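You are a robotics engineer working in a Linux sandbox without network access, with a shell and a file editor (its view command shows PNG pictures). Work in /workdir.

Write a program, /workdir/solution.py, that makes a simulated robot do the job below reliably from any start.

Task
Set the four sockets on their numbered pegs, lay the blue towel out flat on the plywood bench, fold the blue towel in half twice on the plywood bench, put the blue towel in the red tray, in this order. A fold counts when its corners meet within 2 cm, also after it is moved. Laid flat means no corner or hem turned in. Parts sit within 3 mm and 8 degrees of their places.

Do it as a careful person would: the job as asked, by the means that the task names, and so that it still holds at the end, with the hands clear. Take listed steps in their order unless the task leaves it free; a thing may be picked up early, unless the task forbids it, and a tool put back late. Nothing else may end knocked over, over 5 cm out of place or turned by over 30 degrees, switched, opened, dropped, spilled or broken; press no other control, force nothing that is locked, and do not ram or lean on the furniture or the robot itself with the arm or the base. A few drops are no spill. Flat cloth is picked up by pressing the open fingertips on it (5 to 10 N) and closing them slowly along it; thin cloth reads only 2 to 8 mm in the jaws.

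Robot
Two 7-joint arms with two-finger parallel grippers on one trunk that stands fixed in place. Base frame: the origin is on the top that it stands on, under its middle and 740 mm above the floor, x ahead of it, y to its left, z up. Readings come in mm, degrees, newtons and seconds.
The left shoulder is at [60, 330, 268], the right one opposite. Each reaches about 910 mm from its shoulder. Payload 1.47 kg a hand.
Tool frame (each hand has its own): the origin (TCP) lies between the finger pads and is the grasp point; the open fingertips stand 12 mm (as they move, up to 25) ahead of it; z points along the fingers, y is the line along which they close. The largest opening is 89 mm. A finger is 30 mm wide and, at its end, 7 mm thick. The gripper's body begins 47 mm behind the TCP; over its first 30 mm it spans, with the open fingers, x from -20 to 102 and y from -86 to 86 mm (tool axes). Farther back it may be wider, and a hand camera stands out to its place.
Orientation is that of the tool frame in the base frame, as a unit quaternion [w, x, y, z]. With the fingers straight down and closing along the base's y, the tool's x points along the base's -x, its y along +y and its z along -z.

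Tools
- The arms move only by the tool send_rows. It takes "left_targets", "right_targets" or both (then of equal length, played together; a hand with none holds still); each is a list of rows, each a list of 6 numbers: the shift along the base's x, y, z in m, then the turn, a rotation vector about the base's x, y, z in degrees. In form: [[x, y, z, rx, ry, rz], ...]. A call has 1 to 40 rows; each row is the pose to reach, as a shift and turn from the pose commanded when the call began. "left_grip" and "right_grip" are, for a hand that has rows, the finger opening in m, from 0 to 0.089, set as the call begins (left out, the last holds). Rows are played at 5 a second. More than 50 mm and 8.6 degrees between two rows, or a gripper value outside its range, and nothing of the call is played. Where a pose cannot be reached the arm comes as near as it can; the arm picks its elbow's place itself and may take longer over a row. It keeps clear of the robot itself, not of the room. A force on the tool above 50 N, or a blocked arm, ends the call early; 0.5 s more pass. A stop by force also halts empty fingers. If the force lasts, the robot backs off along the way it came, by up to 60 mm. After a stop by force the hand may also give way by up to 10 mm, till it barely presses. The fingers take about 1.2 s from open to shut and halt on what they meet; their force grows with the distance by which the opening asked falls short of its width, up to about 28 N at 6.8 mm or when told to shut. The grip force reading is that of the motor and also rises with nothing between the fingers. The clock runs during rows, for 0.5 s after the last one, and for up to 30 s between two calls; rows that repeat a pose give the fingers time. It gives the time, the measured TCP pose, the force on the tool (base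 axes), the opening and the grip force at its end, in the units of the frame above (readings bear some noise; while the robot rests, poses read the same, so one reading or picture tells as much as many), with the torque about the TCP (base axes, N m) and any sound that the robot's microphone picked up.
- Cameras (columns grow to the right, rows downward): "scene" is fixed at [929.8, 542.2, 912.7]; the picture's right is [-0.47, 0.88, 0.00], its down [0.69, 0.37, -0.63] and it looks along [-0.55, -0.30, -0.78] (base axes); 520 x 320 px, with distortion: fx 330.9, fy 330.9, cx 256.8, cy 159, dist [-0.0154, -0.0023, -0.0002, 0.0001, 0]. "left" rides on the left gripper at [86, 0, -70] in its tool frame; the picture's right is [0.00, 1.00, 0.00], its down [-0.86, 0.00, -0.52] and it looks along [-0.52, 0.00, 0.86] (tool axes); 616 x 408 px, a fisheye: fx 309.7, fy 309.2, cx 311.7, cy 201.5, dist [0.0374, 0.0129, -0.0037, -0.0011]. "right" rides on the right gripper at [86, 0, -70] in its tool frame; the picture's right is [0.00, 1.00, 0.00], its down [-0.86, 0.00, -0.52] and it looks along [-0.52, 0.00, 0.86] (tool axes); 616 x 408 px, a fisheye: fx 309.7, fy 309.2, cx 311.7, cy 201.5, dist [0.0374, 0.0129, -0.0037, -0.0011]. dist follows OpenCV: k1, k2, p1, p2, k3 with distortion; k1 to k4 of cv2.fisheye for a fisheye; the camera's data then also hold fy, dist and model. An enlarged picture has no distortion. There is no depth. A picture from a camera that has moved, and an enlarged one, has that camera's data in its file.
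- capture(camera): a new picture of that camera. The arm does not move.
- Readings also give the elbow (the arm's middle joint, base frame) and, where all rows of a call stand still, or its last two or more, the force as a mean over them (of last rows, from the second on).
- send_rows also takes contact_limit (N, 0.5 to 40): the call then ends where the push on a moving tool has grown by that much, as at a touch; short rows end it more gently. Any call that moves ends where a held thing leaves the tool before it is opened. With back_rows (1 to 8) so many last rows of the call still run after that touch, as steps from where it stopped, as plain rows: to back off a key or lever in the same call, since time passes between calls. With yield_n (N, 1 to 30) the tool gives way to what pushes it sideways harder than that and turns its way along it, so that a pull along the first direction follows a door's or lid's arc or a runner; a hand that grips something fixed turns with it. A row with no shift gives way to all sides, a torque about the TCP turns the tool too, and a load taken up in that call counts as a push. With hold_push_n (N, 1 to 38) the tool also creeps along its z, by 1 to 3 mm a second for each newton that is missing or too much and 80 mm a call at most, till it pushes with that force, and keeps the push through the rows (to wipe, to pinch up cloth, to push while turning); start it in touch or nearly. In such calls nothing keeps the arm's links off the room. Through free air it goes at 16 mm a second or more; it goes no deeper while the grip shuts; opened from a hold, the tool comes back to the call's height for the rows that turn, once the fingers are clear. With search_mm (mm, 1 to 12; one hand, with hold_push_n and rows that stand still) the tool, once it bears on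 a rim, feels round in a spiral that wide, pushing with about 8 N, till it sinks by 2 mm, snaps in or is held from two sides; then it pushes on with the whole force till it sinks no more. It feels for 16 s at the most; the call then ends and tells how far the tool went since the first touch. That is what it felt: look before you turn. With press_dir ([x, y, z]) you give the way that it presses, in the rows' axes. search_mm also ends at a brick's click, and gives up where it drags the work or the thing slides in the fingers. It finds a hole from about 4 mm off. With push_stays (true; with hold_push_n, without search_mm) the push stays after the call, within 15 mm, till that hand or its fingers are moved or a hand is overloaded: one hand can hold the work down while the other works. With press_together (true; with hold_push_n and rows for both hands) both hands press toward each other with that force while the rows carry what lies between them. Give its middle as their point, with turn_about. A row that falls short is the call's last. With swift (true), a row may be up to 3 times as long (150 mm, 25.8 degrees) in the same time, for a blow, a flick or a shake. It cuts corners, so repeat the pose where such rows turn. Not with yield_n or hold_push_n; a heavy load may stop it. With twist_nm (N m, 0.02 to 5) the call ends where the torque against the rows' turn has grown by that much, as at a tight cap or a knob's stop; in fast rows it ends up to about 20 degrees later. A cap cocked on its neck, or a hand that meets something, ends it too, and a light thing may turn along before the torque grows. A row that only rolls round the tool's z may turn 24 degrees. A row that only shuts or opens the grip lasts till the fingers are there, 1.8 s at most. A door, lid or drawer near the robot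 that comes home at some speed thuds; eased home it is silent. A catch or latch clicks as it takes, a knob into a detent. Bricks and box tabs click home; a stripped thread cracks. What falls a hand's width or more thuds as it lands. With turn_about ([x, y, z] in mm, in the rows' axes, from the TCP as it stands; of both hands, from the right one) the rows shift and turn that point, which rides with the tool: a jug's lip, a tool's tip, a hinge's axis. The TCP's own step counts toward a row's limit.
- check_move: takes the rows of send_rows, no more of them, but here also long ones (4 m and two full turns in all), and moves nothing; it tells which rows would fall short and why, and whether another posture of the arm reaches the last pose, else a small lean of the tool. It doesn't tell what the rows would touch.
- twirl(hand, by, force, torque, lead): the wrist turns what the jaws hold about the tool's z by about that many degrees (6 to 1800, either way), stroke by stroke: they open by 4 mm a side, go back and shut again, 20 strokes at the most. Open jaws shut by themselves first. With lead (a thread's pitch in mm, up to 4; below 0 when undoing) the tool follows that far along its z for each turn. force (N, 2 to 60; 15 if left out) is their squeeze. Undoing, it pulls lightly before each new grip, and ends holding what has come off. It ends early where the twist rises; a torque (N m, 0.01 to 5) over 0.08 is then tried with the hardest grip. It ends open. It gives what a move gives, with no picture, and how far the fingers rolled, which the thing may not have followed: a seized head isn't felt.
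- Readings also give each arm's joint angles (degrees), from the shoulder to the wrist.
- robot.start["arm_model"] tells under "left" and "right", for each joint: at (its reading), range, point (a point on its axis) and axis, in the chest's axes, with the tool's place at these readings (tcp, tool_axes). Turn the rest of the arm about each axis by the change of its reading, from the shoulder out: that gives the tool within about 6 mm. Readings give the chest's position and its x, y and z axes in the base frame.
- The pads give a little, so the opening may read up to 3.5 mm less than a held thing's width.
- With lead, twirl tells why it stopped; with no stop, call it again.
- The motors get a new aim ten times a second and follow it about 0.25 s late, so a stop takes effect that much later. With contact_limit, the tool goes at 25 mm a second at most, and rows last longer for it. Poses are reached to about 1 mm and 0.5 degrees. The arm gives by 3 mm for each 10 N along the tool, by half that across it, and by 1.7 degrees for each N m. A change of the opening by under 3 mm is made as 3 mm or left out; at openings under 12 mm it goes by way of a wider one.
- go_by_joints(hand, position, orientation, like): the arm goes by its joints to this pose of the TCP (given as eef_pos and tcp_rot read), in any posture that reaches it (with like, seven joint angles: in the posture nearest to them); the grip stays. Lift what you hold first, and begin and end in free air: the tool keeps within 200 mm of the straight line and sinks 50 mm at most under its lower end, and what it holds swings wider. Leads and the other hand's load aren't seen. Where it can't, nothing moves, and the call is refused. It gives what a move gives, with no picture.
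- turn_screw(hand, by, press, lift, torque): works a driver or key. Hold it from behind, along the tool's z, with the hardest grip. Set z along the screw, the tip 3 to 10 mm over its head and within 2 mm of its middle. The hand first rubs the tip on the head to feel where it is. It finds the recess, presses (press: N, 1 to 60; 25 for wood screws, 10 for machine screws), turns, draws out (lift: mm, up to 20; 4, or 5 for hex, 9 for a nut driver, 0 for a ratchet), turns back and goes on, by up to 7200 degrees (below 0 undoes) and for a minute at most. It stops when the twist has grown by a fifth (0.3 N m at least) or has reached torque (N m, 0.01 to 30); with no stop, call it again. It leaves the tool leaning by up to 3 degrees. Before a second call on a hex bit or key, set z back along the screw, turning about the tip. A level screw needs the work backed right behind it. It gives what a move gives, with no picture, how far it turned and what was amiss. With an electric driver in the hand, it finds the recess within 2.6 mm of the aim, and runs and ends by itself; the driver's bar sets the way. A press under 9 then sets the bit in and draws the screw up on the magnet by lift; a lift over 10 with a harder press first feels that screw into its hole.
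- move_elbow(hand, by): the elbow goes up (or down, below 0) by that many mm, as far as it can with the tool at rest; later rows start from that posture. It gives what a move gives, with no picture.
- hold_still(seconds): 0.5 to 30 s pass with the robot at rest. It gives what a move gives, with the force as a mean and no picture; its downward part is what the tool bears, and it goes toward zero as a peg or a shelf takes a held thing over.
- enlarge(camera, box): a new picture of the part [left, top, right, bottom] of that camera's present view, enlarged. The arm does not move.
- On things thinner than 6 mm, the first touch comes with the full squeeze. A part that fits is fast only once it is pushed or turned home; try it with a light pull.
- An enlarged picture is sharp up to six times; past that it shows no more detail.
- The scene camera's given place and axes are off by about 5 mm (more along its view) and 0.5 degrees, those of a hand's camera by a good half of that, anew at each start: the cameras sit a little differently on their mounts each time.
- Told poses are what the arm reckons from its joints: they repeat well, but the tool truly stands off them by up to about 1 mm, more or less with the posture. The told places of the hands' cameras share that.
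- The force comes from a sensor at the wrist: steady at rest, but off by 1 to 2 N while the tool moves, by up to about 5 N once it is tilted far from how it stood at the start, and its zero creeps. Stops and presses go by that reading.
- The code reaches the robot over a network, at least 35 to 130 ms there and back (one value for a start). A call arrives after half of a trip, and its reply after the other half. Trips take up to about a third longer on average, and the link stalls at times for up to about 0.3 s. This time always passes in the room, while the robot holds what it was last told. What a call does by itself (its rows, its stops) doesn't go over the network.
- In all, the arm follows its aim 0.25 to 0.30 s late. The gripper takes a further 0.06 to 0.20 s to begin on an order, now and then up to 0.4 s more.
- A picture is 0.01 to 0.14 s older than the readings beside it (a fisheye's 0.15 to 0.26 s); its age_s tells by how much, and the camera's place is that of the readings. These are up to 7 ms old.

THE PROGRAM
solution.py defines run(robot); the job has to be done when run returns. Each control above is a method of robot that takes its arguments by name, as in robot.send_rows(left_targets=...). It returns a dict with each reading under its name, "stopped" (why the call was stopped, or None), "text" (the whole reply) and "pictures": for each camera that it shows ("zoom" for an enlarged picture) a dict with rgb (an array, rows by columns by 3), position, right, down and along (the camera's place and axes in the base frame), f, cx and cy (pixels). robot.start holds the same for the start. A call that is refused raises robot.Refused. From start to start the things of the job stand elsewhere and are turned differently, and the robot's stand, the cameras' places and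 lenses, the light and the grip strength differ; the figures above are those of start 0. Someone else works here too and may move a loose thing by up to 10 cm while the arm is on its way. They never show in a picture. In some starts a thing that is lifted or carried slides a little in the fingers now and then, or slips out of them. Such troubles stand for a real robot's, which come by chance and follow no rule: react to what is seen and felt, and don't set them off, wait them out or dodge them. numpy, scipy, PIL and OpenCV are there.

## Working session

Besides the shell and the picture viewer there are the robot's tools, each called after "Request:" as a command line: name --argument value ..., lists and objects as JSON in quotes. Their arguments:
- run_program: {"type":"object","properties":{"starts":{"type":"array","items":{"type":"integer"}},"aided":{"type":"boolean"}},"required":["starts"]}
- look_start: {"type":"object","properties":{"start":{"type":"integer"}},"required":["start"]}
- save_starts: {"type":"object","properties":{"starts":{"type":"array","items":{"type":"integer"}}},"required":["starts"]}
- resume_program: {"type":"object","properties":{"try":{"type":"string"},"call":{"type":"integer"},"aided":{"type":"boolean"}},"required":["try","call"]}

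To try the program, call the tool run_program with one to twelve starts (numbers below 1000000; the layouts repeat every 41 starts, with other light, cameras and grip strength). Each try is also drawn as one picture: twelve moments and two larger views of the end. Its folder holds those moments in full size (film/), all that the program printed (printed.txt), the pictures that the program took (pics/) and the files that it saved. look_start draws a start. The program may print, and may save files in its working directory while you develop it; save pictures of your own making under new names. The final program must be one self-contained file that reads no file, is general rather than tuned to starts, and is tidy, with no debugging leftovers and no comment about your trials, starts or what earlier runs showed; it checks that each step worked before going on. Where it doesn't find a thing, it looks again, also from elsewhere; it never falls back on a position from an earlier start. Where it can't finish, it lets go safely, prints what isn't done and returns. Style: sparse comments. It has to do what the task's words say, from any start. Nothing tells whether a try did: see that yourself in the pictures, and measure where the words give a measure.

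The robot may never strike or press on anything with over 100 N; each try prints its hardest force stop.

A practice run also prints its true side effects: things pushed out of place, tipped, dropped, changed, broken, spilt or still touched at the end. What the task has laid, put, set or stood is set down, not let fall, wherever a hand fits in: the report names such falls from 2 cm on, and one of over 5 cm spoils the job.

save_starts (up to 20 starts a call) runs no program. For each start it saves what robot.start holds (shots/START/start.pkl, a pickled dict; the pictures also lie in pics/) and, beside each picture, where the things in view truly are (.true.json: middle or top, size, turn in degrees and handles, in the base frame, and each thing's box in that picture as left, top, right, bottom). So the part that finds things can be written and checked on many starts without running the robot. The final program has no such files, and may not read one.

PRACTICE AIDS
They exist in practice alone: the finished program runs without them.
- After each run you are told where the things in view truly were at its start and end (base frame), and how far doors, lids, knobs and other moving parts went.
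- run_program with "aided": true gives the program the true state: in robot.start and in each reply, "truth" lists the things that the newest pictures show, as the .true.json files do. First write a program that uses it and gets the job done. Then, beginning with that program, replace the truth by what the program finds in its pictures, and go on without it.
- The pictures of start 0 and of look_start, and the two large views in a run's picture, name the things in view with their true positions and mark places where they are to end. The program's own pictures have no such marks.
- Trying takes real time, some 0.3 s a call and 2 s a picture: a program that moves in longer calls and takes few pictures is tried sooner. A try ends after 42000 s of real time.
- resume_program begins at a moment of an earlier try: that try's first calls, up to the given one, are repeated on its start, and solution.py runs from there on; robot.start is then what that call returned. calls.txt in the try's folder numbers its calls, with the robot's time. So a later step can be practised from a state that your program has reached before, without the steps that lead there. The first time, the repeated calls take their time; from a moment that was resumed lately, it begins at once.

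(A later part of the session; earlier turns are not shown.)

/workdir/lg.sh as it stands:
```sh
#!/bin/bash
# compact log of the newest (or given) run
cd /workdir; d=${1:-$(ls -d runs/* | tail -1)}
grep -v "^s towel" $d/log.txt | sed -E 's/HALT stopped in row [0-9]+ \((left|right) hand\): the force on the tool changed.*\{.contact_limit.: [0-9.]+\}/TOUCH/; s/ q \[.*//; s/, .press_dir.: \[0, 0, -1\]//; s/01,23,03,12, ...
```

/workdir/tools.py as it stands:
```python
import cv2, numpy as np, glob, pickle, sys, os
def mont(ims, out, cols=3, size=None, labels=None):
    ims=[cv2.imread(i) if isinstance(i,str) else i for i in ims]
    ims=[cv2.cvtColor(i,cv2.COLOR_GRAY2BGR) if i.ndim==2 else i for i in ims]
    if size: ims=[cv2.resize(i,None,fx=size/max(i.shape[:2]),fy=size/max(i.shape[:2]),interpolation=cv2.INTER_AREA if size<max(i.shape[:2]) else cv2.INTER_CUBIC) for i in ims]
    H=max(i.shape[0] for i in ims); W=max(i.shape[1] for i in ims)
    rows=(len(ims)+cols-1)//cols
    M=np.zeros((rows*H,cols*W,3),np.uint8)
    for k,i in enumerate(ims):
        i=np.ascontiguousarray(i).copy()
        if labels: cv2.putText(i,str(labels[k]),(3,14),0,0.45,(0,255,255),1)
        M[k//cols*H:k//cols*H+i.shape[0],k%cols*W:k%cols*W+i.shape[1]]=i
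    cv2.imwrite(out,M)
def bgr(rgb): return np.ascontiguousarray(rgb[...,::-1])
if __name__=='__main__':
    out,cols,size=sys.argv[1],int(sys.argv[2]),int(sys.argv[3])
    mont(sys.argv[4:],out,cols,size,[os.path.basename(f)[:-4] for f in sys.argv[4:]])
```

```bash
cd /workdir && G="REL|HALT|hold_push" ./v.sh 4 400; cat v.sh; cat src/dbg2.py
```

```text
 REL start [ 278. -202. 4.] [[-10, 4, 0], [2, 6, 2], [0, -8, -2], [8, -2, 0]] [11. 15. 19. 15. 11. 11.]
 {'hold_push_n': 4} r t 480.2 [294.8 -86.4 18.8] [45. 0. 0.] F [ 0. -0.7 4.1] w 80.3 1.5
 REL 4 [ 312. -202. 4.] [[-10, 1, 0], [0, 6, 2], [2, -8, -2], [8, 0, 0]] [12. 15. 19. 15. 10. 11.]
 {'hold_push_n': 4} r t 482.6 [350.8 -30. 18.8] [45. -0. -0.] F [-1.3 -1.8 4.2] w 80.3 0.6
 REL 4 [ 370. -146. 4.] [[-10, 1, 0], [0, 6, 2], [2, -8, -2], [8, 0, 0]] [12. 15. 19. 15. 10. 11.]
 {'hold_push_n': 2} r t 485.0 [407.5 26.7 18.9] [45. -0. -0.] F [-1.3 -1. 2.6] w 79.9 0.7
 REL 2 [426. -90. 4.] [[-10, 0, 0], [0, 6, 2], [2, -8, -2], [8, 0, 0]] [13. 15. 19. 15. 10. 11.]
 {'hold_push_n': 7} r t 487.0 [450.5 69.1 18.1] [45. 0. 0.] F [-2.6 -1.9 7.6] w 80.7 2.6
 REL 7 [469. -47. 4.] [[-11, 1, 0], [0, 7, 2], [2, -8, -2], [9, 1, 0]] [13. 16. 20. 16. 11. 12.]
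 {'hold_push_n': 4} r t 488.8 [481.2 39.3 18.4] [45. -0. 0.] F [-1.7 0.9 4.1] w 80.3 1.8
 REL 4 [500. -76. 2.] [[-11, 1, 2], [0, 6, 4], [1, -7, -6], [9, 1, -2]] [12. 16. 20. 16. 12. 12.]
 HALT stopped in row 3 (right hand): the held thing left the tool; the commanded pose is now the measured one r t 490.0 [481.4 37.5 102.2] [45. 0. 0.] F [-0.3 -0.3 -0.4] 
#!/bin/bash
cd /workdir; G=${G:-"LOOK|T \[|lay|STEP|TROUB|imposs|: 0"} W=${W:-170} ./lg.sh; d=$(ls -d runs/* | tail -1); rm -f tmp/m.png; python3 tools.py tmp/m.png ${1:-3} ${2:-440} $d/pics/*zoom.png 2>/dev/null
def gaps(A, tag=""):
    if not truth(A, "towel"): return
    C = corners(A); log(tag, "T", C.astype(int).tolist(), truth(A, "towel")[0]["lies_open"], truth(A, "towel")[0]["top_z"], "01,23,03,12,02,13:", [round(dist(C[i], C[j])) for i, j in ((0, 1), (2, 3), (0, 3), (1, 2), (0, 2), (1, 3))])
_f0 = _fmt
def _fmt(v):
    if isinstance(v, Tip): return f"Tip({v.xy.round()} a{v.angle:.0f} f{v.flaw:.0f})"
    if isinstance(v, Sheet): return f"Sheet(area {v.area / 1314:.1f} box {dist(*v.box[:2]):.0f}x{dist(*v.box[1:3]):.0f} hid {len(v.hidden)} {' '.join(_fmt(t)[3:] for t in v.tips)})"
    if isinstance(v, Hem): return f"Hem({v.tip.xy.round()} {heading(v.along):.0f} free {v.free:.0f})"
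    if isinstance(v, Overhang): return f"Over({v.keeper} skew {v.skew} edge {v.edge.round()} near {v.near.round()} far {v.far.round()})"
    if isinstance(v, Landing): return f"Land({v.end.round()} {v.angle} n {v.n.round(1)})"
    if isinstance(v, Tray): return f"Tray({v.middle.round()} {v.yaw} {v.sure})"
    return _f0(v)
_look = TowelFolder.look
def _look2(self):
    s = _look(self); log(f"[{self.arms.now['t']} #{_n[0]}] LOOK", _fmt(s), "misfit", [round(s.misfit(*d)) for d in ((450, 292), (292, 225), (225, 146))], "faults", s.faults().round(1)); gaps(self.arms); return s
TowelFolder.look = _look2
_tray = Tray.__init__
def _tray2(self, *a):
    _tray(self, *a); log("TRAY", _fmt(self), [(t["top"], t["yaw"]) for t in truth(_A[0], "tray") if "top" in t])
Tray.__init__ = _tray2
SNAP = [True]
def _snapper(cls, name, z=80):
    f = cls.__dict__[name]
    def g(self, *a, **k):
        r = f(self, *a, **k)
        if SNAP[0]: snap(self.arms, (*self.centre, z), 380)
        return r
    setattr(cls, name, g)
trace(ClothHands, "lay", "take", "hoist", args=False); trace(Arms, "unwind")
_ov = TowelFolder.overhead
def _ov2(self, xy, z):
    r = _ov(self, xy, z)
    if z == 260: log(f"[{self.arms.now['t']} #{_n[0]} cpu0] peek"); gaps(self.arms, "   PEEK")
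    return r
TowelFolder.overhead = _ov2
import os
def start_towel(robot, plan=True):
    W = Worker(robot); B = W.bench; F = TowelFolder(W)
    for h in HANDS: W.arms.withdraw(h, 120)
    W.arms.note(robot.capture(camera="scene"))
    b = [t for t in W.arms.now["truth"] if "bench" in t["name"]][0]; e = toward(b["yaw"])
    cam = robot.capture(camera="scene")["pictures"]["scene"]["position"]
    name = "/workdir/tmp/state_%d_%d_%d.pkl" % tuple(cam)
    B.rail = Rail(np.array(b["top"][:2]) - 402 * e - 140 * across(e), b["yaw"] + 90)
    B.sockets = {k: Socket(k, at(B.rail.peg(k), 12)) for k in range(4)}
    if os.path.exists(name):
        bench, eyes, lens, tray = pickle.load(open(name, "rb"))
        B.__dict__.update(bench); W.eyes.error, W.eyes.wood = eyes; W.eyes.lens = {h: Picture(d) for h, d in lens.items()}
        F.tray = Tray.__new__(Tray); F.tray.__dict__.update(tray); F.hands.map_room(F.tray)
        C = corners(W.arms)[:, :2]; F.near, F.axis = C.mean(0), toward(90)
        if plan: F.plan_folds()
        return F
    F.begin()
    pickle.dump(({k: v for k, v in B.__dict__.items() if isinstance(v, np.ndarray)}, (W.eyes.error, W.eyes.wood), {h: p.data for h, p in W.eyes.lens.items()}, F.tray.__dict__), open(name, "wb"))
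    return F
def raw(A, hand, half=45, point=None):
    rot = A.rot(hand); q = rot.inv().apply((tips_of(A.aim[hand]) if point is None else point) - A.pos(hand)) - CAMERA_AT
    c = CAMERA_AXES @ q; r = math.hypot(*c[:2]); uv = c[:2] / r * math.atan2(r, c[2]) * 312 + [310, 202]; k = min(200, max(52, half * 310 / np.linalg.norm(q)))
    uv = np.clip(uv, k, [616 - k, 408 - k])
    if A.moving: A.wait(0.5)
    A.note(A.robot.enlarge(camera=hand, box=[int(v) for v in (uv[0] - k, uv[1] - k, uv[0] + k, uv[1] + k)]))
def quick(robot):
    W = Worker(robot); H = ClothHands(W); return W.arms, H
```

View /workdir/tmp/m.png

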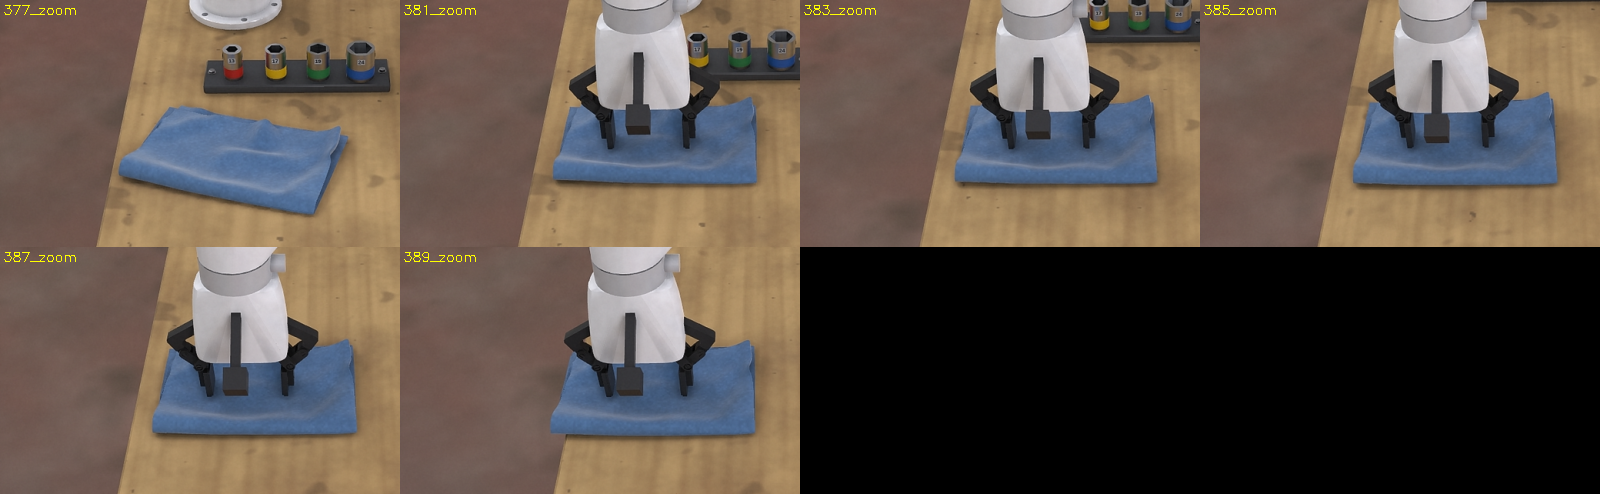

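```bash
cd /workdir && cat src/cloth.py src/bench.py src/main.py; cat tmp/off.py
```

```text
LONG, SHORT = 450.0, 292.0
TRAY = np.array([310.0, 240.0])


class Tip:
    """A corner of an outline, from the stretch of outline round it."""

    def __init__(self, line, index):
        self.xy = line[index]
        self.ways = [line.take(index + sense * np.arange(240), 0, mode="wrap") for sense in (1, -1)]
        arms = [way[4:31] for way in self.ways]
        self.sides = [unit(arm[-8:].mean(0) - arm[:8].mean(0)) for arm in arms]
        self.inward = unit(self.sides[0] + self.sides[1])
        self.angle = (heading(self.sides[1]) - heading(self.sides[0])) % 360
        self.flaw = abs(self.angle - 90) / 4 + max(
            np.abs((arm - self.xy) @ across(side)).max() for arm, side in zip(arms, self.sides))


class Hem:
    """One side of a square corner, as far as it is seen to run straight."""

    def __init__(self, tip, side):
        self.tip, self.way = tip, tip.ways[side]
        k = 25
        while k < 228 and unit(self.way[k + 10] - self.way[k]) @ unit(self.way[k] - tip.xy) > 0.87:
            k += 1
        self.along, self.free = unit(self.way[k] - tip.xy), dist(self.way[k + 3], tip.xy)
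        self.inside = across(self.along) * (1 - 2 * side)

    def place(self, along, inside):
        return self.tip.xy + along * self.along + inside * self.inside

    def shadow(self, picture):
        """How plainly a dark line runs on where the hem leaves the outline, as it does over a lower layer."""
        along, inside = np.meshgrid(self.free + np.arange(6, 90, 1.5), np.arange(-13, 14), indexing="ij")
        points = np.dstack([self.place(along[..., None], inside[..., None]), np.full(along.shape, 3)])
        light = ndimage.gaussian_filter(np.log(picture.sample(points, picture.light.sum(2)) + 1), (3, 1.3))
        cloth = ndimage.minimum_filter(picture.sample(points, clothy(picture).astype(np.uint8)), 5)
        dip = np.clip((light[:, :-14] + light[:, 14:]) / 2 - light[:, 7:-7], -0.06, 0.06)
        return (dip * cloth[:, :-14] * cloth[:, 14:]).mean(0).max()

    def spot(self, along):
        """Just inside the hem, this far from the corner."""
        return self.way[np.argmin(abs((self.way[:int(self.free / 2) + 8] - self.tip.xy) @ self.along - along))] + 16 * self.inside


class Sheet:
    """The towel's outline as seen from above, counter-clockwise in steps of 2 mm."""

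    def __init__(self, bench, pictures, near, z=2.0, half=480, step=2.0):
        grid = Grid(near, half, step)
        points = grid.points(z)
        blue, best = np.zeros(grid.shape, np.float32), np.zeros(grid.shape)
        for picture in pictures:
            cloth = clothy(picture)
            clear = (cloth | woody(picture) | dyed(picture, 0)).astype(np.uint8)
            clear = cv2.morphologyEx(clear, cv2.MORPH_CLOSE, np.ones((7, 7)))
            clear[:235 if picture.model == "fisheye" else None] = 1
            weight = (picture.sample(points, clear.astype(np.float32)) > 0.99) / np.linalg.norm(points - picture.pos, axis=2)
            blue = np.where(weight > best, picture.sample(points, cloth.astype(np.float32)), blue)
            best = np.maximum(best, weight)
        mask = (blue > 0.5) & ~bench.lookup(bench.wall, points)
        mask = cv2.morphologyEx(mask.astype(np.uint8), cv2.MORPH_CLOSE, np.ones((3, 3)))
        contours = cv2.findContours(mask, cv2.RETR_EXTERNAL, cv2.CHAIN_APPROX_NONE)[0]
        contours = [c for c in contours if cv2.contourArea(c) * step ** 2 > 1200 and bench.lookup(bench.top, grid.xy(c)).any()]
        if not contours:
            raise Trouble("the towel is not in sight")
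        contour = max(contours, key=cv2.contourArea)[::-1, 0]
        self.grid, self.unseen = grid, ndimage.binary_dilation(best == 0, np.ones((5, 5)), border_value=1)
        self.hidden = grid.xy(contour[self.unseen[contour[:, 1], contour[:, 0]]])
        line = ndimage.gaussian_filter1d(grid.xy(contour), 1.0, axis=0, mode="wrap")
        line = np.r_[line, line[:1]]
        run = np.r_[0, np.cumsum(np.linalg.norm(np.diff(line, axis=0), axis=1))]
        self.line = np.column_stack([np.interp(np.arange(0, run[-1], 2), run, v) for v in line.T])
        self.polygon = self.line.astype(np.float32)
        self.area = cv2.contourArea(self.polygon)
        box = cv2.boxPoints(cv2.minAreaRect(self.polygon)).astype(float)
        self.box = box if dist(box[0], box[1]) > dist(box[1], box[2]) else np.roll(box, 1, 0)
        self.middle, self.axis = box.mean(0), unit(self.box[1] - self.box[0])

        a, b = (np.roll(self.line, k, 0) - self.line for k in (-14, 14))
        angles = (np.arctan2(b[:, 1], b[:, 0]) - np.arctan2(a[:, 1], a[:, 0])) % (2 * math.pi)
        sharp = (angles == ndimage.minimum_filter1d(angles, 21, mode="wrap")) & (angles < 2.45)
        self.tips = [Tip(self.line, i) for i in np.flatnonzero(sharp)]

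    def depth(self, xy):
        """How far inside the outline a point lies."""
        return cv2.pointPolygonTest(self.polygon, (float(xy[0]), float(xy[1])), True)

    def nearest(self, xy):
        return self.line[np.argmin(np.linalg.norm(self.line - xy, axis=1))]

    def tip_near(self, xy, within):
        tip = min(self.tips, key=lambda t: dist(t.xy, xy), default=None)
        if tip is None or dist(tip.xy, xy) > within:
            raise Trouble("the towel does not lie as expected")
        return tip

    def slide(self, seen, *places):
        """By how much the outline round these places lies elsewhere in a later view."""
        near = (spatial.distance.cdist(self.line, places).min(1) < 70) & ~seen.grid.lookup(seen.unseen, self.line)
        if near.sum() < 10:
            raise Trouble("the towel does not lie as expected")
        points, tree = self.line[near], spatial.cKDTree(seen.line)
        shift = np.zeros(2)
        for _ in range(40):
            gaps, nearest = tree.query(points + shift)
            shift += np.average(seen.line[nearest] - points - shift, 0, 1 / (8 + gaps))
        if np.median(gaps) > 4 or np.linalg.norm(shift) > 30:
            raise Trouble("the towel does not lie as expected")
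        return shift

    def hems(self, flaw, free):
        """Those that run from sound, plainly seen corners."""
        tips = [tip for tip in self.tips if tip.flaw < flaw and all(dist(tip.xy, xy) > 10 for xy in self.hidden)]
        return [hem for hem in (Hem(tip, side) for tip in tips for side in (0, 1)) if hem.free > free]

    def covered(self, hem, picture):
        """Whether another hem crosses over this one."""
        return any(dist(h.place(h.free, 0), hem.place(hem.free, 0)) < 30 and h.shadow(picture) > max(0.012, hem.shadow(picture))
                   for h in self.hems(25, 25))

    def corners(self):
        """The points of the outline that reach farthest into the corners of its box."""
        ways = [unit(unit(c - self.box[i - 1]) + unit(c - self.box[i - 3])) for i, c in enumerate(self.box)]
        return np.array([self.line[np.argmax(self.line @ way)] for way in ways])

    def frame(self, length, width):
        """The corners of the rectangle of this size that fits best, minding stray corners little."""
        seen, weights = self.corners() @ [1, 1j], np.ones(4)
        ideal = (np.array([-1, 1, 1, -1]) * length + 1j * np.array([-1, -1, 1, 1]) * width) / 2
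        for _ in range(20):
            shape = ideal - np.average(ideal, weights=weights)
            turn = (weights * seen * shape.conj()).sum()
            fit = np.average(seen, weights=weights) + shape * turn / abs(turn)
            weights = 1 / (abs(fit - seen) + 4)
        return np.column_stack([fit.real, fit.imag])

    def misfit(self, length, width):
        """By how much the outline departs from a rectangle of this size."""
        frame = self.frame(length, width)
        local = (self.line - frame.mean(0)) @ np.array([unit(frame[1] - frame[0]), unit(frame[3] - frame[0])]).T
        rim = (abs(local) - [length / 2, width / 2]).max(1)
        return float(max(np.linalg.norm(frame - self.corners(), axis=1).max(), abs(rim).max()))

    def faults(self):
        """For each corner of the open towel, how far it is from lying flat: up to 1 passes."""
        corners = self.corners()
        short = [LONG - 8, SHORT - 6] * 2 - np.linalg.norm(np.roll(corners, -1, 0) - corners, axis=1)
        rim = np.abs([cv2.pointPolygonTest(np.float32(corners), xy.tolist(), True) for xy in self.line])
        gaps = spatial.distance.cdist(corners, self.line)
        flaws = np.array([Tip(self.line, i).flaw for i in gaps.argmin(1)])
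        dents = [rim[gaps.argmin(0) == k].max(initial=0) for k in range(4)]
        return np.max([np.maximum(short, np.roll(short, 1)), dents, 1.2 * flaws], 0) / 13 + flaws / 100


class Sight:
    """The line of sight to a hanging corner, and the slopes of its two edges."""

    def __init__(self, picture, mask, tip):
        self.eye, self.ray = picture.pos, unit(tip - picture.pos)
        self.right = at(unit(across(self.ray)), 0)
        self.up = np.cross(self.ray, self.right)
        angles = np.radians(np.arange(-80, 81, 2))
        ring = tip + 22 * (np.outer(np.sin(angles), self.right) + np.outer(np.cos(angles), self.up))
        covered = angles[picture.sample(ring[None], mask)[0] > 0]
        self.slopes = covered[[0, -1]] if len(covered) else np.zeros(2)

    def short(self, tip):
        """Seen edge on, a corner ends too soon."""
        return (self.eye - tip) @ self.up

    def misfit(self, tip):
        short = self.short(tip)
        return [(self.eye - tip) @ self.right / (2 + max(0, short) / 3), short / (9 if short > 0 else 1.5)]


def low_points(picture, near):
    """The lowest points of the towel that hangs near this place, seen from a little below."""
    blue = cv2.GaussianBlur(picture.tint @ np.float32([-1, 1]), (0, 0), 1)
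    dark = -np.log((cv2.GaussianBlur(picture.light[..., 0], (0, 0), 0.7) + 3) / 100)
    likely = (blue + 0.4 * dark > 0.65) & (blue > 0.6)
    likely[240:, abs(np.arange(picture.w) - picture.c[0]) > 95] = False
    core = ndimage.binary_opening(likely & (blue > 0.8), np.ones((3, 3)))
    mask = ndimage.binary_dilation(core, iterations=60, mask=likely).astype(np.uint8)
    upright = Grid((0, picture.pos[2] + 135), (180, 130), 1).points()
    points = at(near, 0) + upright[..., :1] * at(across(unit(picture.pos[:2] - near)), 0) + upright[..., 1:2] * UP
    labels = ndimage.label(picture.sample(points, mask))[0]
    body = labels == 1 + np.argmax(np.bincount(labels.ravel(), minlength=2)[1:])
    if body.sum() < 500 or body[0].any():
        return []
    bottom = np.where(body.any(0), body.argmax(0), 999)
    lows, count = ndimage.label((bottom == ndimage.minimum_filter1d(bottom, 31)) & (bottom < bottom.min() + 35))
    columns = [int(np.median(np.flatnonzero(lows == k + 1))) for k in range(count)]
    return [Sight(picture, mask, points[bottom[u], u]) for u in sorted(columns, key=lambda u: bottom[u])[:3]]


class Tail:
    """The square corner that best explains some sights: its tip, a point just inside it and the heading of its plane."""

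    def __init__(self, views, near):
        def fit(sights):
            def misfit(tip):
                return np.r_[np.ravel([s.misfit(tip) for s in sights]), (tip[:2] - near[:2]) / 80]

            return optimize.least_squares(misfit, near, loss="soft_l1"), sights

        found, sights = min(map(fit, itertools.product(*views)), key=lambda f: f[0].cost + f[0].x[2] / 15)
        self.tip, self.doubt = found.x, found.cost
        tilts = range(-40, 41, 8)
        guesses = np.array(list(itertools.product(range(0, 180, 5), tilts, tilts, (29, 37, 45))))
        turns, half = Rotation.from_euler("ZXY", guesses[:, :3], degrees=True), np.radians(guesses[:, 3])
        hems = np.array([turns.apply(np.c_[side * np.sin(half), 0 * half, np.cos(half)]) for side in (1, -1)])
        cost = (((guesses[:, 1:] - [0, 0, 45]) / [15, 15, 8]) ** 2).sum(1)
        for s in sights:
            slopes = np.sort(np.arctan2(hems @ s.right, hems @ s.up), axis=0).T
            errors = slopes - (s.slopes if s.short(self.tip) < 6 else slopes.mean(1, keepdims=True))
            cost += 3 * np.log1p((errors / 0.2) ** 2).sum(1)
        best = np.argmin(cost)
        self.plane, self.hold = guesses[best, 0], self.tip + 19 * unit(hems[:, best].sum(0))
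        self.guess, self.cost = guesses[best], cost[best]


class Tray:
    """The rectangle that best parts red from plywood."""

    def __init__(self, pictures, near):
        grid = Grid(near, 360, 3)
        red = sum(p.sample(grid.points(24), dyed(p, 0).astype(np.float32) - woody(p)) for p in pictures)
        offsets = Grid((0, 0), 225, 3).points()[..., :2]
        best = -math.inf
        for yaw in range(0, 180, 2):
            self.middle, self.yaw = np.zeros(2), yaw
            gap = self.gap(offsets)
            score = cv2.filter2D(red, -1, -np.sign(gap) * np.where(abs(gap) < 20, 1, 0.2 * (gap < 0)))
            if score.max() > best:
                best, found = score.max(), (grid.xy(np.unravel_index(score.argmax(), score.shape)[::-1]), yaw)
        self.middle, self.yaw = found
        self.sure = best > 1500

    def gap(self, xy):
        """How far outside the rim these points lie."""
        e = toward(self.yaw)
        return (abs((xy - self.middle) @ np.array([e, across(e)]).T) - TRAY / 2).max(-1)
WALL_TOP, RIM_TOP = 100.0, 30.0


class Bench:
    """What is known to stand on the bench, as seen from above."""

    def __init__(self):
        self.grid = Grid((350, 0), (750, 1000), 5)
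        self.lookup = self.grid.lookup
        self.rail, self.sockets = None, {}

    def votes(self, pictures, kind, z):
        """In how many pictures each cell at height z is of that kind."""
        points, total = self.grid.points(z), 0
        for picture in pictures:
            steep = np.linalg.norm(points[..., :2] - picture.pos[:2], axis=2) < 1.9 * (picture.pos[2] - z)
            total = total + steep * picture.sample(points, kind(picture).astype(np.float32))
        return total

    def draw(self, pictures):
        wood = self.votes(pictures, woody, 0) > 0.6
        self.wood = ndimage.binary_opening(wood, np.ones((3, 3)))
        labels = ndimage.label(self.wood)[0]
        self.wood = (np.bincount(labels.ravel()) > 400)[labels] & self.wood
        box = cv2.boxPoints(cv2.minAreaRect(cv2.findNonZero(self.wood.astype(np.uint8))))
        self.top = cv2.fillConvexPoly(np.zeros(wood.shape, np.uint8), box.round().astype(np.int32), 1) > 0
        self.corners = self.grid.xy(box)
        self.wall = self.backboard(pictures)
        self.cloth = self.largest((self.votes(pictures, clothy, 10) > 0.6) & ~wood)
        self.tray = self.largest((self.votes(pictures, lambda p: dyed(p, 0), 15) > 0.6) & ~wood)
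        self.relief = ndimage.grey_dilation(np.maximum(WALL_TOP * self.wall, RIM_TOP * self.tray), 3)

    def backboard(self, pictures):
        """All that lies beyond the side on which blue paint stands."""
        def blue(side):
            line = np.linspace(at(side[0], 50), at(side[1], 50), 60)[None]
            seen = np.concatenate([p.sample(line, p.tint)[p.shows(line)] @ [-1, 1] > 0.7 for p in pictures])
            return (seen.sum() + 1) / (len(seen) + 2)

        a, b = max(zip(self.corners, np.roll(self.corners, -1, 0)), key=blue)
        return (self.grid.points()[..., :2] - a) @ unit(a + b - 2 * self.corners.mean(0)) > -10

    def largest(self, mask):
        """The largest broad patch that lies within the plywood's outline."""
        labels = ndimage.label(ndimage.binary_opening(mask & self.top, np.ones((5, 5))))[0]
        return ndimage.binary_fill_holes(labels == 1 + np.argmax(np.bincount(labels.ravel(), minlength=2)[1:]))

    def height(self, xy, without=None, margin=2.0, cloth=55.0):
        top = np.maximum(self.lookup(self.relief, xy), RAIL_TOP * (self.rail.gap(xy) < margin))
        top = np.maximum(top, cloth * self.lookup(self.cloth, xy))
        discs = [(self.rail.peg(k), 7, PEG_TOP) for k in range(4)] + [(np.zeros(2), 50, 125)]
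        for k, socket in self.sockets.items():
            if k != without:
                z = socket.middle[2] + (LENGTH / 2 if abs(socket.axis[2]) > 0.85 else socket.radius)
                discs += [(socket.middle[:2] + d * socket.axis[:2], socket.radius + 0.5, z) for d in (-14, 0, 14)]
        centres, radii, heights = (np.array(v) for v in zip(*discs))
        inside = ((xy[..., None, :] - centres) ** 2).sum(-1) < (radii + margin) ** 2
        return np.maximum(top, (inside * heights).max(-1))

    def candidates(self, pictures, k):
        """Where the k-th socket may be, likeliest first."""
        spots = []
        ring = 38 * np.array([toward(a) for a in range(0, 360, 20)])
        for picture in pictures:
            for xy, area, _ in marks(picture, k, 10):
                if (dist(xy, self.rail.tag(k)) > 16 and self.lookup(self.wood, xy + ring).mean() > 0.25
                        and not self.lookup(self.tray | self.wall, xy)):
                    weight = min(area, 150) * (0.1 if self.lookup(self.cloth, xy) else 1)
                    spots.append((xy - 0.6 * RADII[k] * unit(picture.pos[:2] - xy), weight))
        found = []
        while spots:
            support = [sum(w for b, w in spots if dist(a, b) < 20) for a, _ in spots]
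            middle = spots[int(np.argmax(support))][0]
            near = [spot for spot in spots if dist(spot[0], middle) < 20]
            found.append(np.average([xy for xy, _ in near], 0, [w for _, w in near]))
            spots = [spot for spot in spots if dist(spot[0], middle) > 35]
        return found

    def clearing(self, k, near):
        """Open places on the bench, roomy and close ones first."""
        cells = self.grid.points()[::6, ::6, :2].reshape(-1, 2)
        filled = ndimage.binary_closing(self.wood, np.ones((11, 11)))
        room = self.lookup(ndimage.distance_transform_edt(filled) * self.grid.step, cells)
        room = np.minimum(room, self.rail.gap(cells))
        for j, socket in self.sockets.items():
            if j != k:
                room = np.minimum(room, np.linalg.norm(cells - socket.middle[:2], axis=1) - 20)
        worth = 5 * np.minimum(room, 80) - np.linalg.norm(cells - near, axis=1) - 5 * np.maximum(130 - cells[:, 0], 0)
        places = []
        for i in np.argsort(-worth):
            if room[i] > 45 and len(places) < 6 and all(dist(cells[i], p) > 70 for p in places):
                places.append(cells[i])
        return places
def run(robot):
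    worker = Worker(robot)
    steps = [("setting the sockets on their pegs", SocketSetter(worker).set_all),
             ("laying out, folding and stowing the towel", TowelFolder(worker).do_all)]
    try:
        while steps:
            steps[0][1]()
            del steps[0]
    except Trouble as trouble:
        print(f"Not done: {'; '.join(name for name, _ in steps)} ({trouble}).")
    for hand in HANDS:
        with contextlib.suppress(Trouble):
            worker.park(hand)
import sys,glob,pickle,time,json,os; sys.path.insert(0,'/workdir'); os.chdir('/workdir/tmp')
from solution import *
def things(k):
    out={}
    for f in sorted(glob.glob(f'/workdir/shots/{k}/pics/*.true.json')):
        for t in json.load(open(f))['things']:
            if 'top' in t or t['name'] not in out: out[t['name']]=t
    return out
def layout(k):
    T=things(k); b=T['plywood bench']; c=np.array(b['top'][:2]); e=toward(b['yaw'])
    A=Arms.__new__(Arms); A.shoulder={'left':np.array([60,330,268.]),'right':np.array([60,-330,268.])}; A.now={'t':0}
    W=Worker.__new__(Worker); W.arms=A; W.eyes=None; W.bench=B=Bench()
    L,S=np.array(b['size'])/2+5
    B.corners=np.array([c+i*L*e+j*S*across(e) for i,j in ((-1,-1),(1,-1),(1,1),(-1,1))])
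    xy=B.grid.points()[...,:2]-c; B.top=(abs(xy@e)<L)&(abs(xy@across(e))<S); B.wall=xy@across(e)>S-15
    B.cloth=np.zeros_like(B.top)
    B.rail=Rail(c-402*e-140*across(e),b['yaw']+90); B.sockets={k: Socket(k, at(B.rail.peg(k), 12)) for k in range(4)}
    F=TowelFolder(W); F.tray=Tray.__new__(Tray); t=T['red tray']; F.tray.middle=np.array(t['top'][:2]); F.tray.yaw=t['yaw']+90; F.hands.map_room(F.tray)
    F.stand={45:'A',90:'B',-90:'D'}[round(b['yaw'])]; F.find_edge=lambda p:np.zeros(2)
    return F
if __name__=='__main__':
  ims=[]
  for k in range(41):
    F=layout(k); t=time.time(); F.plan_folds(); P=F.fold_places; B=F.bench; H=F.hands
    print(k,F.stand,B.corners.mean(0).round(),F.tray.middle.round(),round(F.tray.yaw),len(P),round(time.time()-t,1),[(round(c,1),p.keeper[0],p.skew,p.near.round().tolist()) for c,p in P[:1]],sorted({(p.keeper[0],p.skew) for c,p in P}))
    im=np.zeros(B.grid.shape+(3,),np.uint8); im[B.top]=(120,160,200); im[H.clear<0]=(0,0,160); im[B.wall]=(160,80,0)
    for c,p in P[:1]:
        q=np.array([p.near,p.far,p.far+225*p.n,p.near+225*p.n]); cv2.polylines(im,[(B.grid.cells(q)).astype(np.int32)],True,(255,255,255),1)
    im=np.ascontiguousarray(im[::-1][60:300,60:235]); cv2.putText(im,str(k),(0,15),0,0.5,(255,255,255)); ims.append(im)
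  while len(ims)%9: ims.append(0*ims[0])
  cv2.imwrite('m.png',np.vstack([np.hstack(ims[i:i+9]) for i in range(0,len(ims),9)]))
```

```bash
cd /workdir && cat src/dbg.py exp/e30.py exp/e42.py exp/e63.py exp/e64.py exp/full.py b.sh lg.sh ed.py
```

```text
import pickle, time
np.set_printoptions(suppress=True, precision=1, linewidth=250)
_n = [0]
_log = open("log.txt", "a")
def log(*a):
    print(*a, file=_log, flush=True)
def keep(name, obj):
    _n[0] += 1
    if isinstance(obj, Picture):
        obj = obj.data
    pickle.dump(obj, open(f"{_n[0]:03d}_{name}.pkl", "wb"))
def truth(A, word):
    return [t for t in A.now.get("truth", []) if word in t["name"]]
def brief(A, hand, tag=""):
    log(tag, hand[0], "t", A.now["t"], A.pos(hand), A.aim[hand][3:].round(), "F", A.force(hand), "w", A.width(hand), A.now[hand+"_grip_force"], "q", A.joints(hand).round().astype(int), "ez", A.now[hand+"_elbow"][2])
def towel_truth(A, tag=""):
    for t in truth(A, "towel"):
        log(tag, "towel", np.array(t["own_corners"]).astype(int).tolist(), t["lies_open"], t["top_z"])
def snap(A, centre=(380, 120, 50), half=330, name="s"):
    if not hasattr(A, "scene0"):
        A.scene0 = Picture(A.robot.start["pictures"]["scene"]) if "scene" in A.robot.start.get("pictures", {}) else Picture(A.robot.capture(camera="scene")["pictures"]["scene"])
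    p = A.scene0
    uv = p.project(np.array(centre, float)); r = half * p.f[0] / dist(centre, p.pos)
    z = A.note(A.robot.enlarge(camera="scene", box=[int(k) for k in (max(0, uv[0]-r), max(0, uv[1]-r), min(p.w, uv[0]+r), min(p.h, uv[1]+r))]))
    towel_truth(A, name)
    return z
def corners(A):
    return np.array(truth(A, "towel")[0]["own_corners"])
def bench_xy(A, u, v):
    b = [t for t in A.robot.start["truth"] if "bench" in t["name"]][0]
    e = toward(b["yaw"])
    return np.array(b["top"][:2]) + u*e + v*across(e)
_take = Eyes.take
def _keep_take(self, hand, box=None):
    P = _take(self, hand, box); A = self.arms
    if hand == "scene":
        keep("scene", dict(P.data, truth=A.now.get("truth"), hand=hand, t=A.now["t"], error=self.error.get(hand), wood=self.wood.get(hand))); return P
    keep(hand + ("_zoom" if box else ""), dict(P.data, truth=A.now.get("truth"), tcp=A.pos(hand), aim=A.aim[hand].copy(), hand=hand, width=A.width(hand), t=A.now["t"], error=self.error.get(hand), wood=self.wood.get(hand)))
    return P
Eyes.take = _keep_take
def _fmt(v):
    if isinstance(v, Socket): return f"S{v.k}({v.foot.round(1)} tilt {v.tilt:.1f} yaw {v.yaw():.1f})"
    if isinstance(v, Rail): return f"Rail({v.middle.round(1)} {v.yaw:.1f} {v.lift:.1f})"
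    if isinstance(v, (Picture,)): return "P"
    if isinstance(v, np.ndarray): return str(v.round(1)) if v.size < 13 else "arr"
    if isinstance(v, (list, tuple)): return "(" + ", ".join(_fmt(x) for x in v[:8]) + ")"
    if isinstance(v, dict): return "{" + ", ".join(f"{k}: {_fmt(x)}" for k, x in v.items()) + "}"
    if isinstance(v, float): return f"{v:.2f}"
    return str(v)[:110] if isinstance(v, (str, int, bool, np.generic, type(None))) else type(v).__name__
_A = []
def trace(cls, *names, args=True):
    for name in names:
        def wrap_(f, name=name):
            def g(*a, **k):
                t0 = time.process_time()
                r = f(*a, **k)
                log(f"[{_A[0].now['t'] if _A else 0} #{_n[0]} cpu{time.process_time()-t0:.1f}] {name}", _fmt(a[1:]) if args else "", "->", _fmt(r))
                return r
            return g
        f = cls.__dict__[name]
        setattr(cls, name, staticmethod(wrap_(f.__func__)) if isinstance(f, staticmethod) else wrap_(f))
_init = Arms.__init__
def _init2(self, robot):
    _A.append(self); _init(self, robot)
    self.robot = _Spy(robot)
_why = [""]
class _Spy:
    def __init__(self, robot): self._r = robot
    def __getattr__(self, k): return getattr(self._r, k)
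    def check_move(self, **k):
        r = self._r.check_move(**k); t = r["text"]; _why[0] = t[t.find("(") + 1:][:70].replace("\n", " "); return r
Arms.__init__ = _init2
_send = Arms.send
def _send2(self, tracks, grips=None, **o):
    r = _send(self, tracks, grips, **o)
    if r or o or grips:
        for h in tracks: brief(self, h, f"   {'HALT ' + r[:150] if r else ''} {grips or ''} {o or ''}")
    for h in tracks:
        if self.now[h + "_elbow"][2] < 330: log("LOW ELBOW", h, self.now[h + "_elbow"], self.joints(h))
    return r
Arms.send = _send2
_possible = Arms.possible
def _possible2(self, ways):
    r = _possible(self, ways)
    if not r: log("   impossible", {h: _fmt(w[-1]) for h, w in ways.items()}, _why[0])
    return r
Arms.possible = _possible2
trace(SocketSetter, "choose", "held", "look_from", "locate")
trace(Socket, "find"); trace(Rail, "refined", args=False)
def _step(cls, *names):
    for name in names:
        def w(f, name=name):
            def g(self, *a, **k):
                log(f"[{self.arms.now['t']} #{_n[0]}] STEP {name}")
                try:
                    return f(self, *a, **k)
                except Trouble as e:
                    log(f"[{self.arms.now['t']} #{_n[0]}] TROUBLE in {name}: {e}"); raise
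            return g
        setattr(cls, name, w(cls.__dict__[name]))
_step(TowelFolder, "gather", "take_peak", "spread", "fold", "stow"); _step(ClothHands, "catch", "unpinch", "flatten")
def _watch(cls, *names):
    for name in names:
        def w(f, name=name):
            def g(self, *a, **k):
                try:
                    return f(self, *a, **k)
                except Trouble as e:
                    log(f"[{self.arms.now['t']} #{_n[0]}] TROUBLE in {name}: {e}"); raise
            return g
        setattr(cls, name, w(cls.__dict__[name]))
_watch(TowelFolder, "look"); _watch(ClothHands, "take"); _watch(SocketSetter, "step")
_look3 = TowelFolder.look
def _look4(self):
    if self.arms.now["t"] > TMAX: raise SystemError("late")
    return _look3(self)
TowelFolder.look = _look4
TMAX = 9999
_ho = ClothHands.hoist
def _ho2(self, *a, **k):
    r = _ho(self, *a, **k); A = self.arms; snap(A, (*self.line()[0], a[0] / 2), 280); gaps(A, "   HANG"); return r
ClothHands.hoist = _ho2
def run(robot):
    F = start_towel(robot); A = F.arms
    F.gather = F.spread = F.first_holds = None
    with contextlib.suppress(TypeError, Trouble):
        for k in range(4):
            if F.advance(F.look()): break
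def _after(cls, name, z=30, half=260):
    f = cls.__dict__[name]
    def g(self, *a, **k):
        try:
            return f(self, *a, **k)
        finally:
            A = self.arms; snap(A, (*corners(A).mean(0)[:2], z) if truth(A, "towel") else (380, 0, z), half); gaps(A, "   " + name)
    setattr(cls, name, g)
_after(ClothHands, "turn_over"); _after(TowelFolder, "find_pairs")
_fp = TowelFolder.find_pairs
def _fp2(self, place):
    log("   pairs planned", place.near, place.far); _fp(self, place); log("   pairs found", place.near, place.far)
TowelFolder.find_pairs = _fp2
trace(TowelFolder, "find_edge")
_g0 = gaps
_P = []
def gaps(A, tag=""):
    _g0(A, tag)
    if truth(A, "towel"):
        C = corners(A)[:, :2]; c = np.array(truth(A, "towel")[0]["centre"][:2])
        if dist(C[0], C[2]) < 70 and _P:
            s = _P[0].sense; n = toward(heading(c - C.mean(0)) + s * 33); out = -s * across(n)
            log("   REL (out,n) nearUp nearLow farLow farUp", ((C[_P[1]] - C.mean(0)) @ np.array([out, n]).T).round().astype(int).tolist(), "MAX", round(spatial.distance.pdist(corners(A)).max()))
_fp3 = TowelFolder.find_pairs
def _fp4(self, place):
    _fp3(self, place); C = corners(self.arms); far = sorted(np.argsort(C[:, :2] @ place.out)[:2], key=lambda i: C[i, 2]); order = [3 - far[1], 3 - far[0], far[0], far[1]]
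    _P[:] = [place, order]; B = np.array([place.out, place.n]).T
    log("   REL once near", ((C[order[:2], :2] - place.near) @ B).round().tolist(), "far", ((C[order[2:], :2] - place.far) @ B).round().tolist())
TowelFolder.find_pairs = _fp4
_to = ClothHands.turn_over
_in = [None]
def _to2(self, place):
    _in[0] = other(place.keeper)
    try: _to(self, place)
    finally: _in[0] = None
ClothHands.turn_over = _to2
_at3 = Arms.attempt
def _at4(self, ways, **o):
    h = _in[0]
    if h in ways and "contact_limit" in o:
        for p in ways[h]:
            r = _at3(self, {h: [p]}, **o)
            if r: return r
        return None
    return _at3(self, ways, **o)
Arms.attempt = _at4
_s3 = Arms.send
def _s4(self, tracks, grips=None, **o):
    r = _s3(self, tracks, grips, **o); h = _in[0]
    if h and h in tracks:
        raw(self, h, 70); gaps(self, "   TO %s w%.0f" % (tips_of(self.aim[h]).round(), self.width(h)))
    return r
Arms.send = _s4
TMAX = 720
def run(robot):
    W = Worker(robot)
    try:
        SocketSetter(W).set_all()
        log(f"[{W.arms.now['t']} #{_n[0]}] STEP sockets done")
        TowelFolder(W).do_all()
        log("STEP DONE")
    except (Trouble, SystemError) as e:
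        log("TROUBLE end", e); print("TROUBLE", e)
    log("END", W.arms.now["t"])
#!/bin/bash
cd /workdir; ./mk.sh src/base.py src/arms.py src/edges.py src/eyes.py src/things.py src/bench.py src/sockets.py "$@"
#!/bin/bash
# compact log of the newest (or given) run
cd /workdir; d=${1:-$(ls -d runs/* | tail -1)}
grep -v "^s towel" $d/log.txt | sed -E 's/HALT stopped in row [0-9]+ \((left|right) hand\): the force on the tool changed.*\{.contact_limit.: [0-9.]+\}/TOUCH/; s/ q \[.*//; s/, .press_dir.: \[0, 0, -1\]//; s/01,23,03,12,02,13://; s/ +/ /g' | grep -E "${G:-.}" | uniq | cut -c1-${W:-170} | tail -${TAIL:-40}
T, F, C = "src/towel.py", "src/folder.py", "src/cloth.py"
def sub(path, old, new, n=1):
    s = open(path).read()
    assert s.count(old) >= 1, (path, old[:60])
    open(path, "w").write(s.replace(old, new, n))
def cut(path, start, end, new=""):
    s = open(path).read(); i = s.index(start); j = s.index(end, i + 1) if end else len(s)
    open(path, "w").write(s[:i] + new + s[j:])
```

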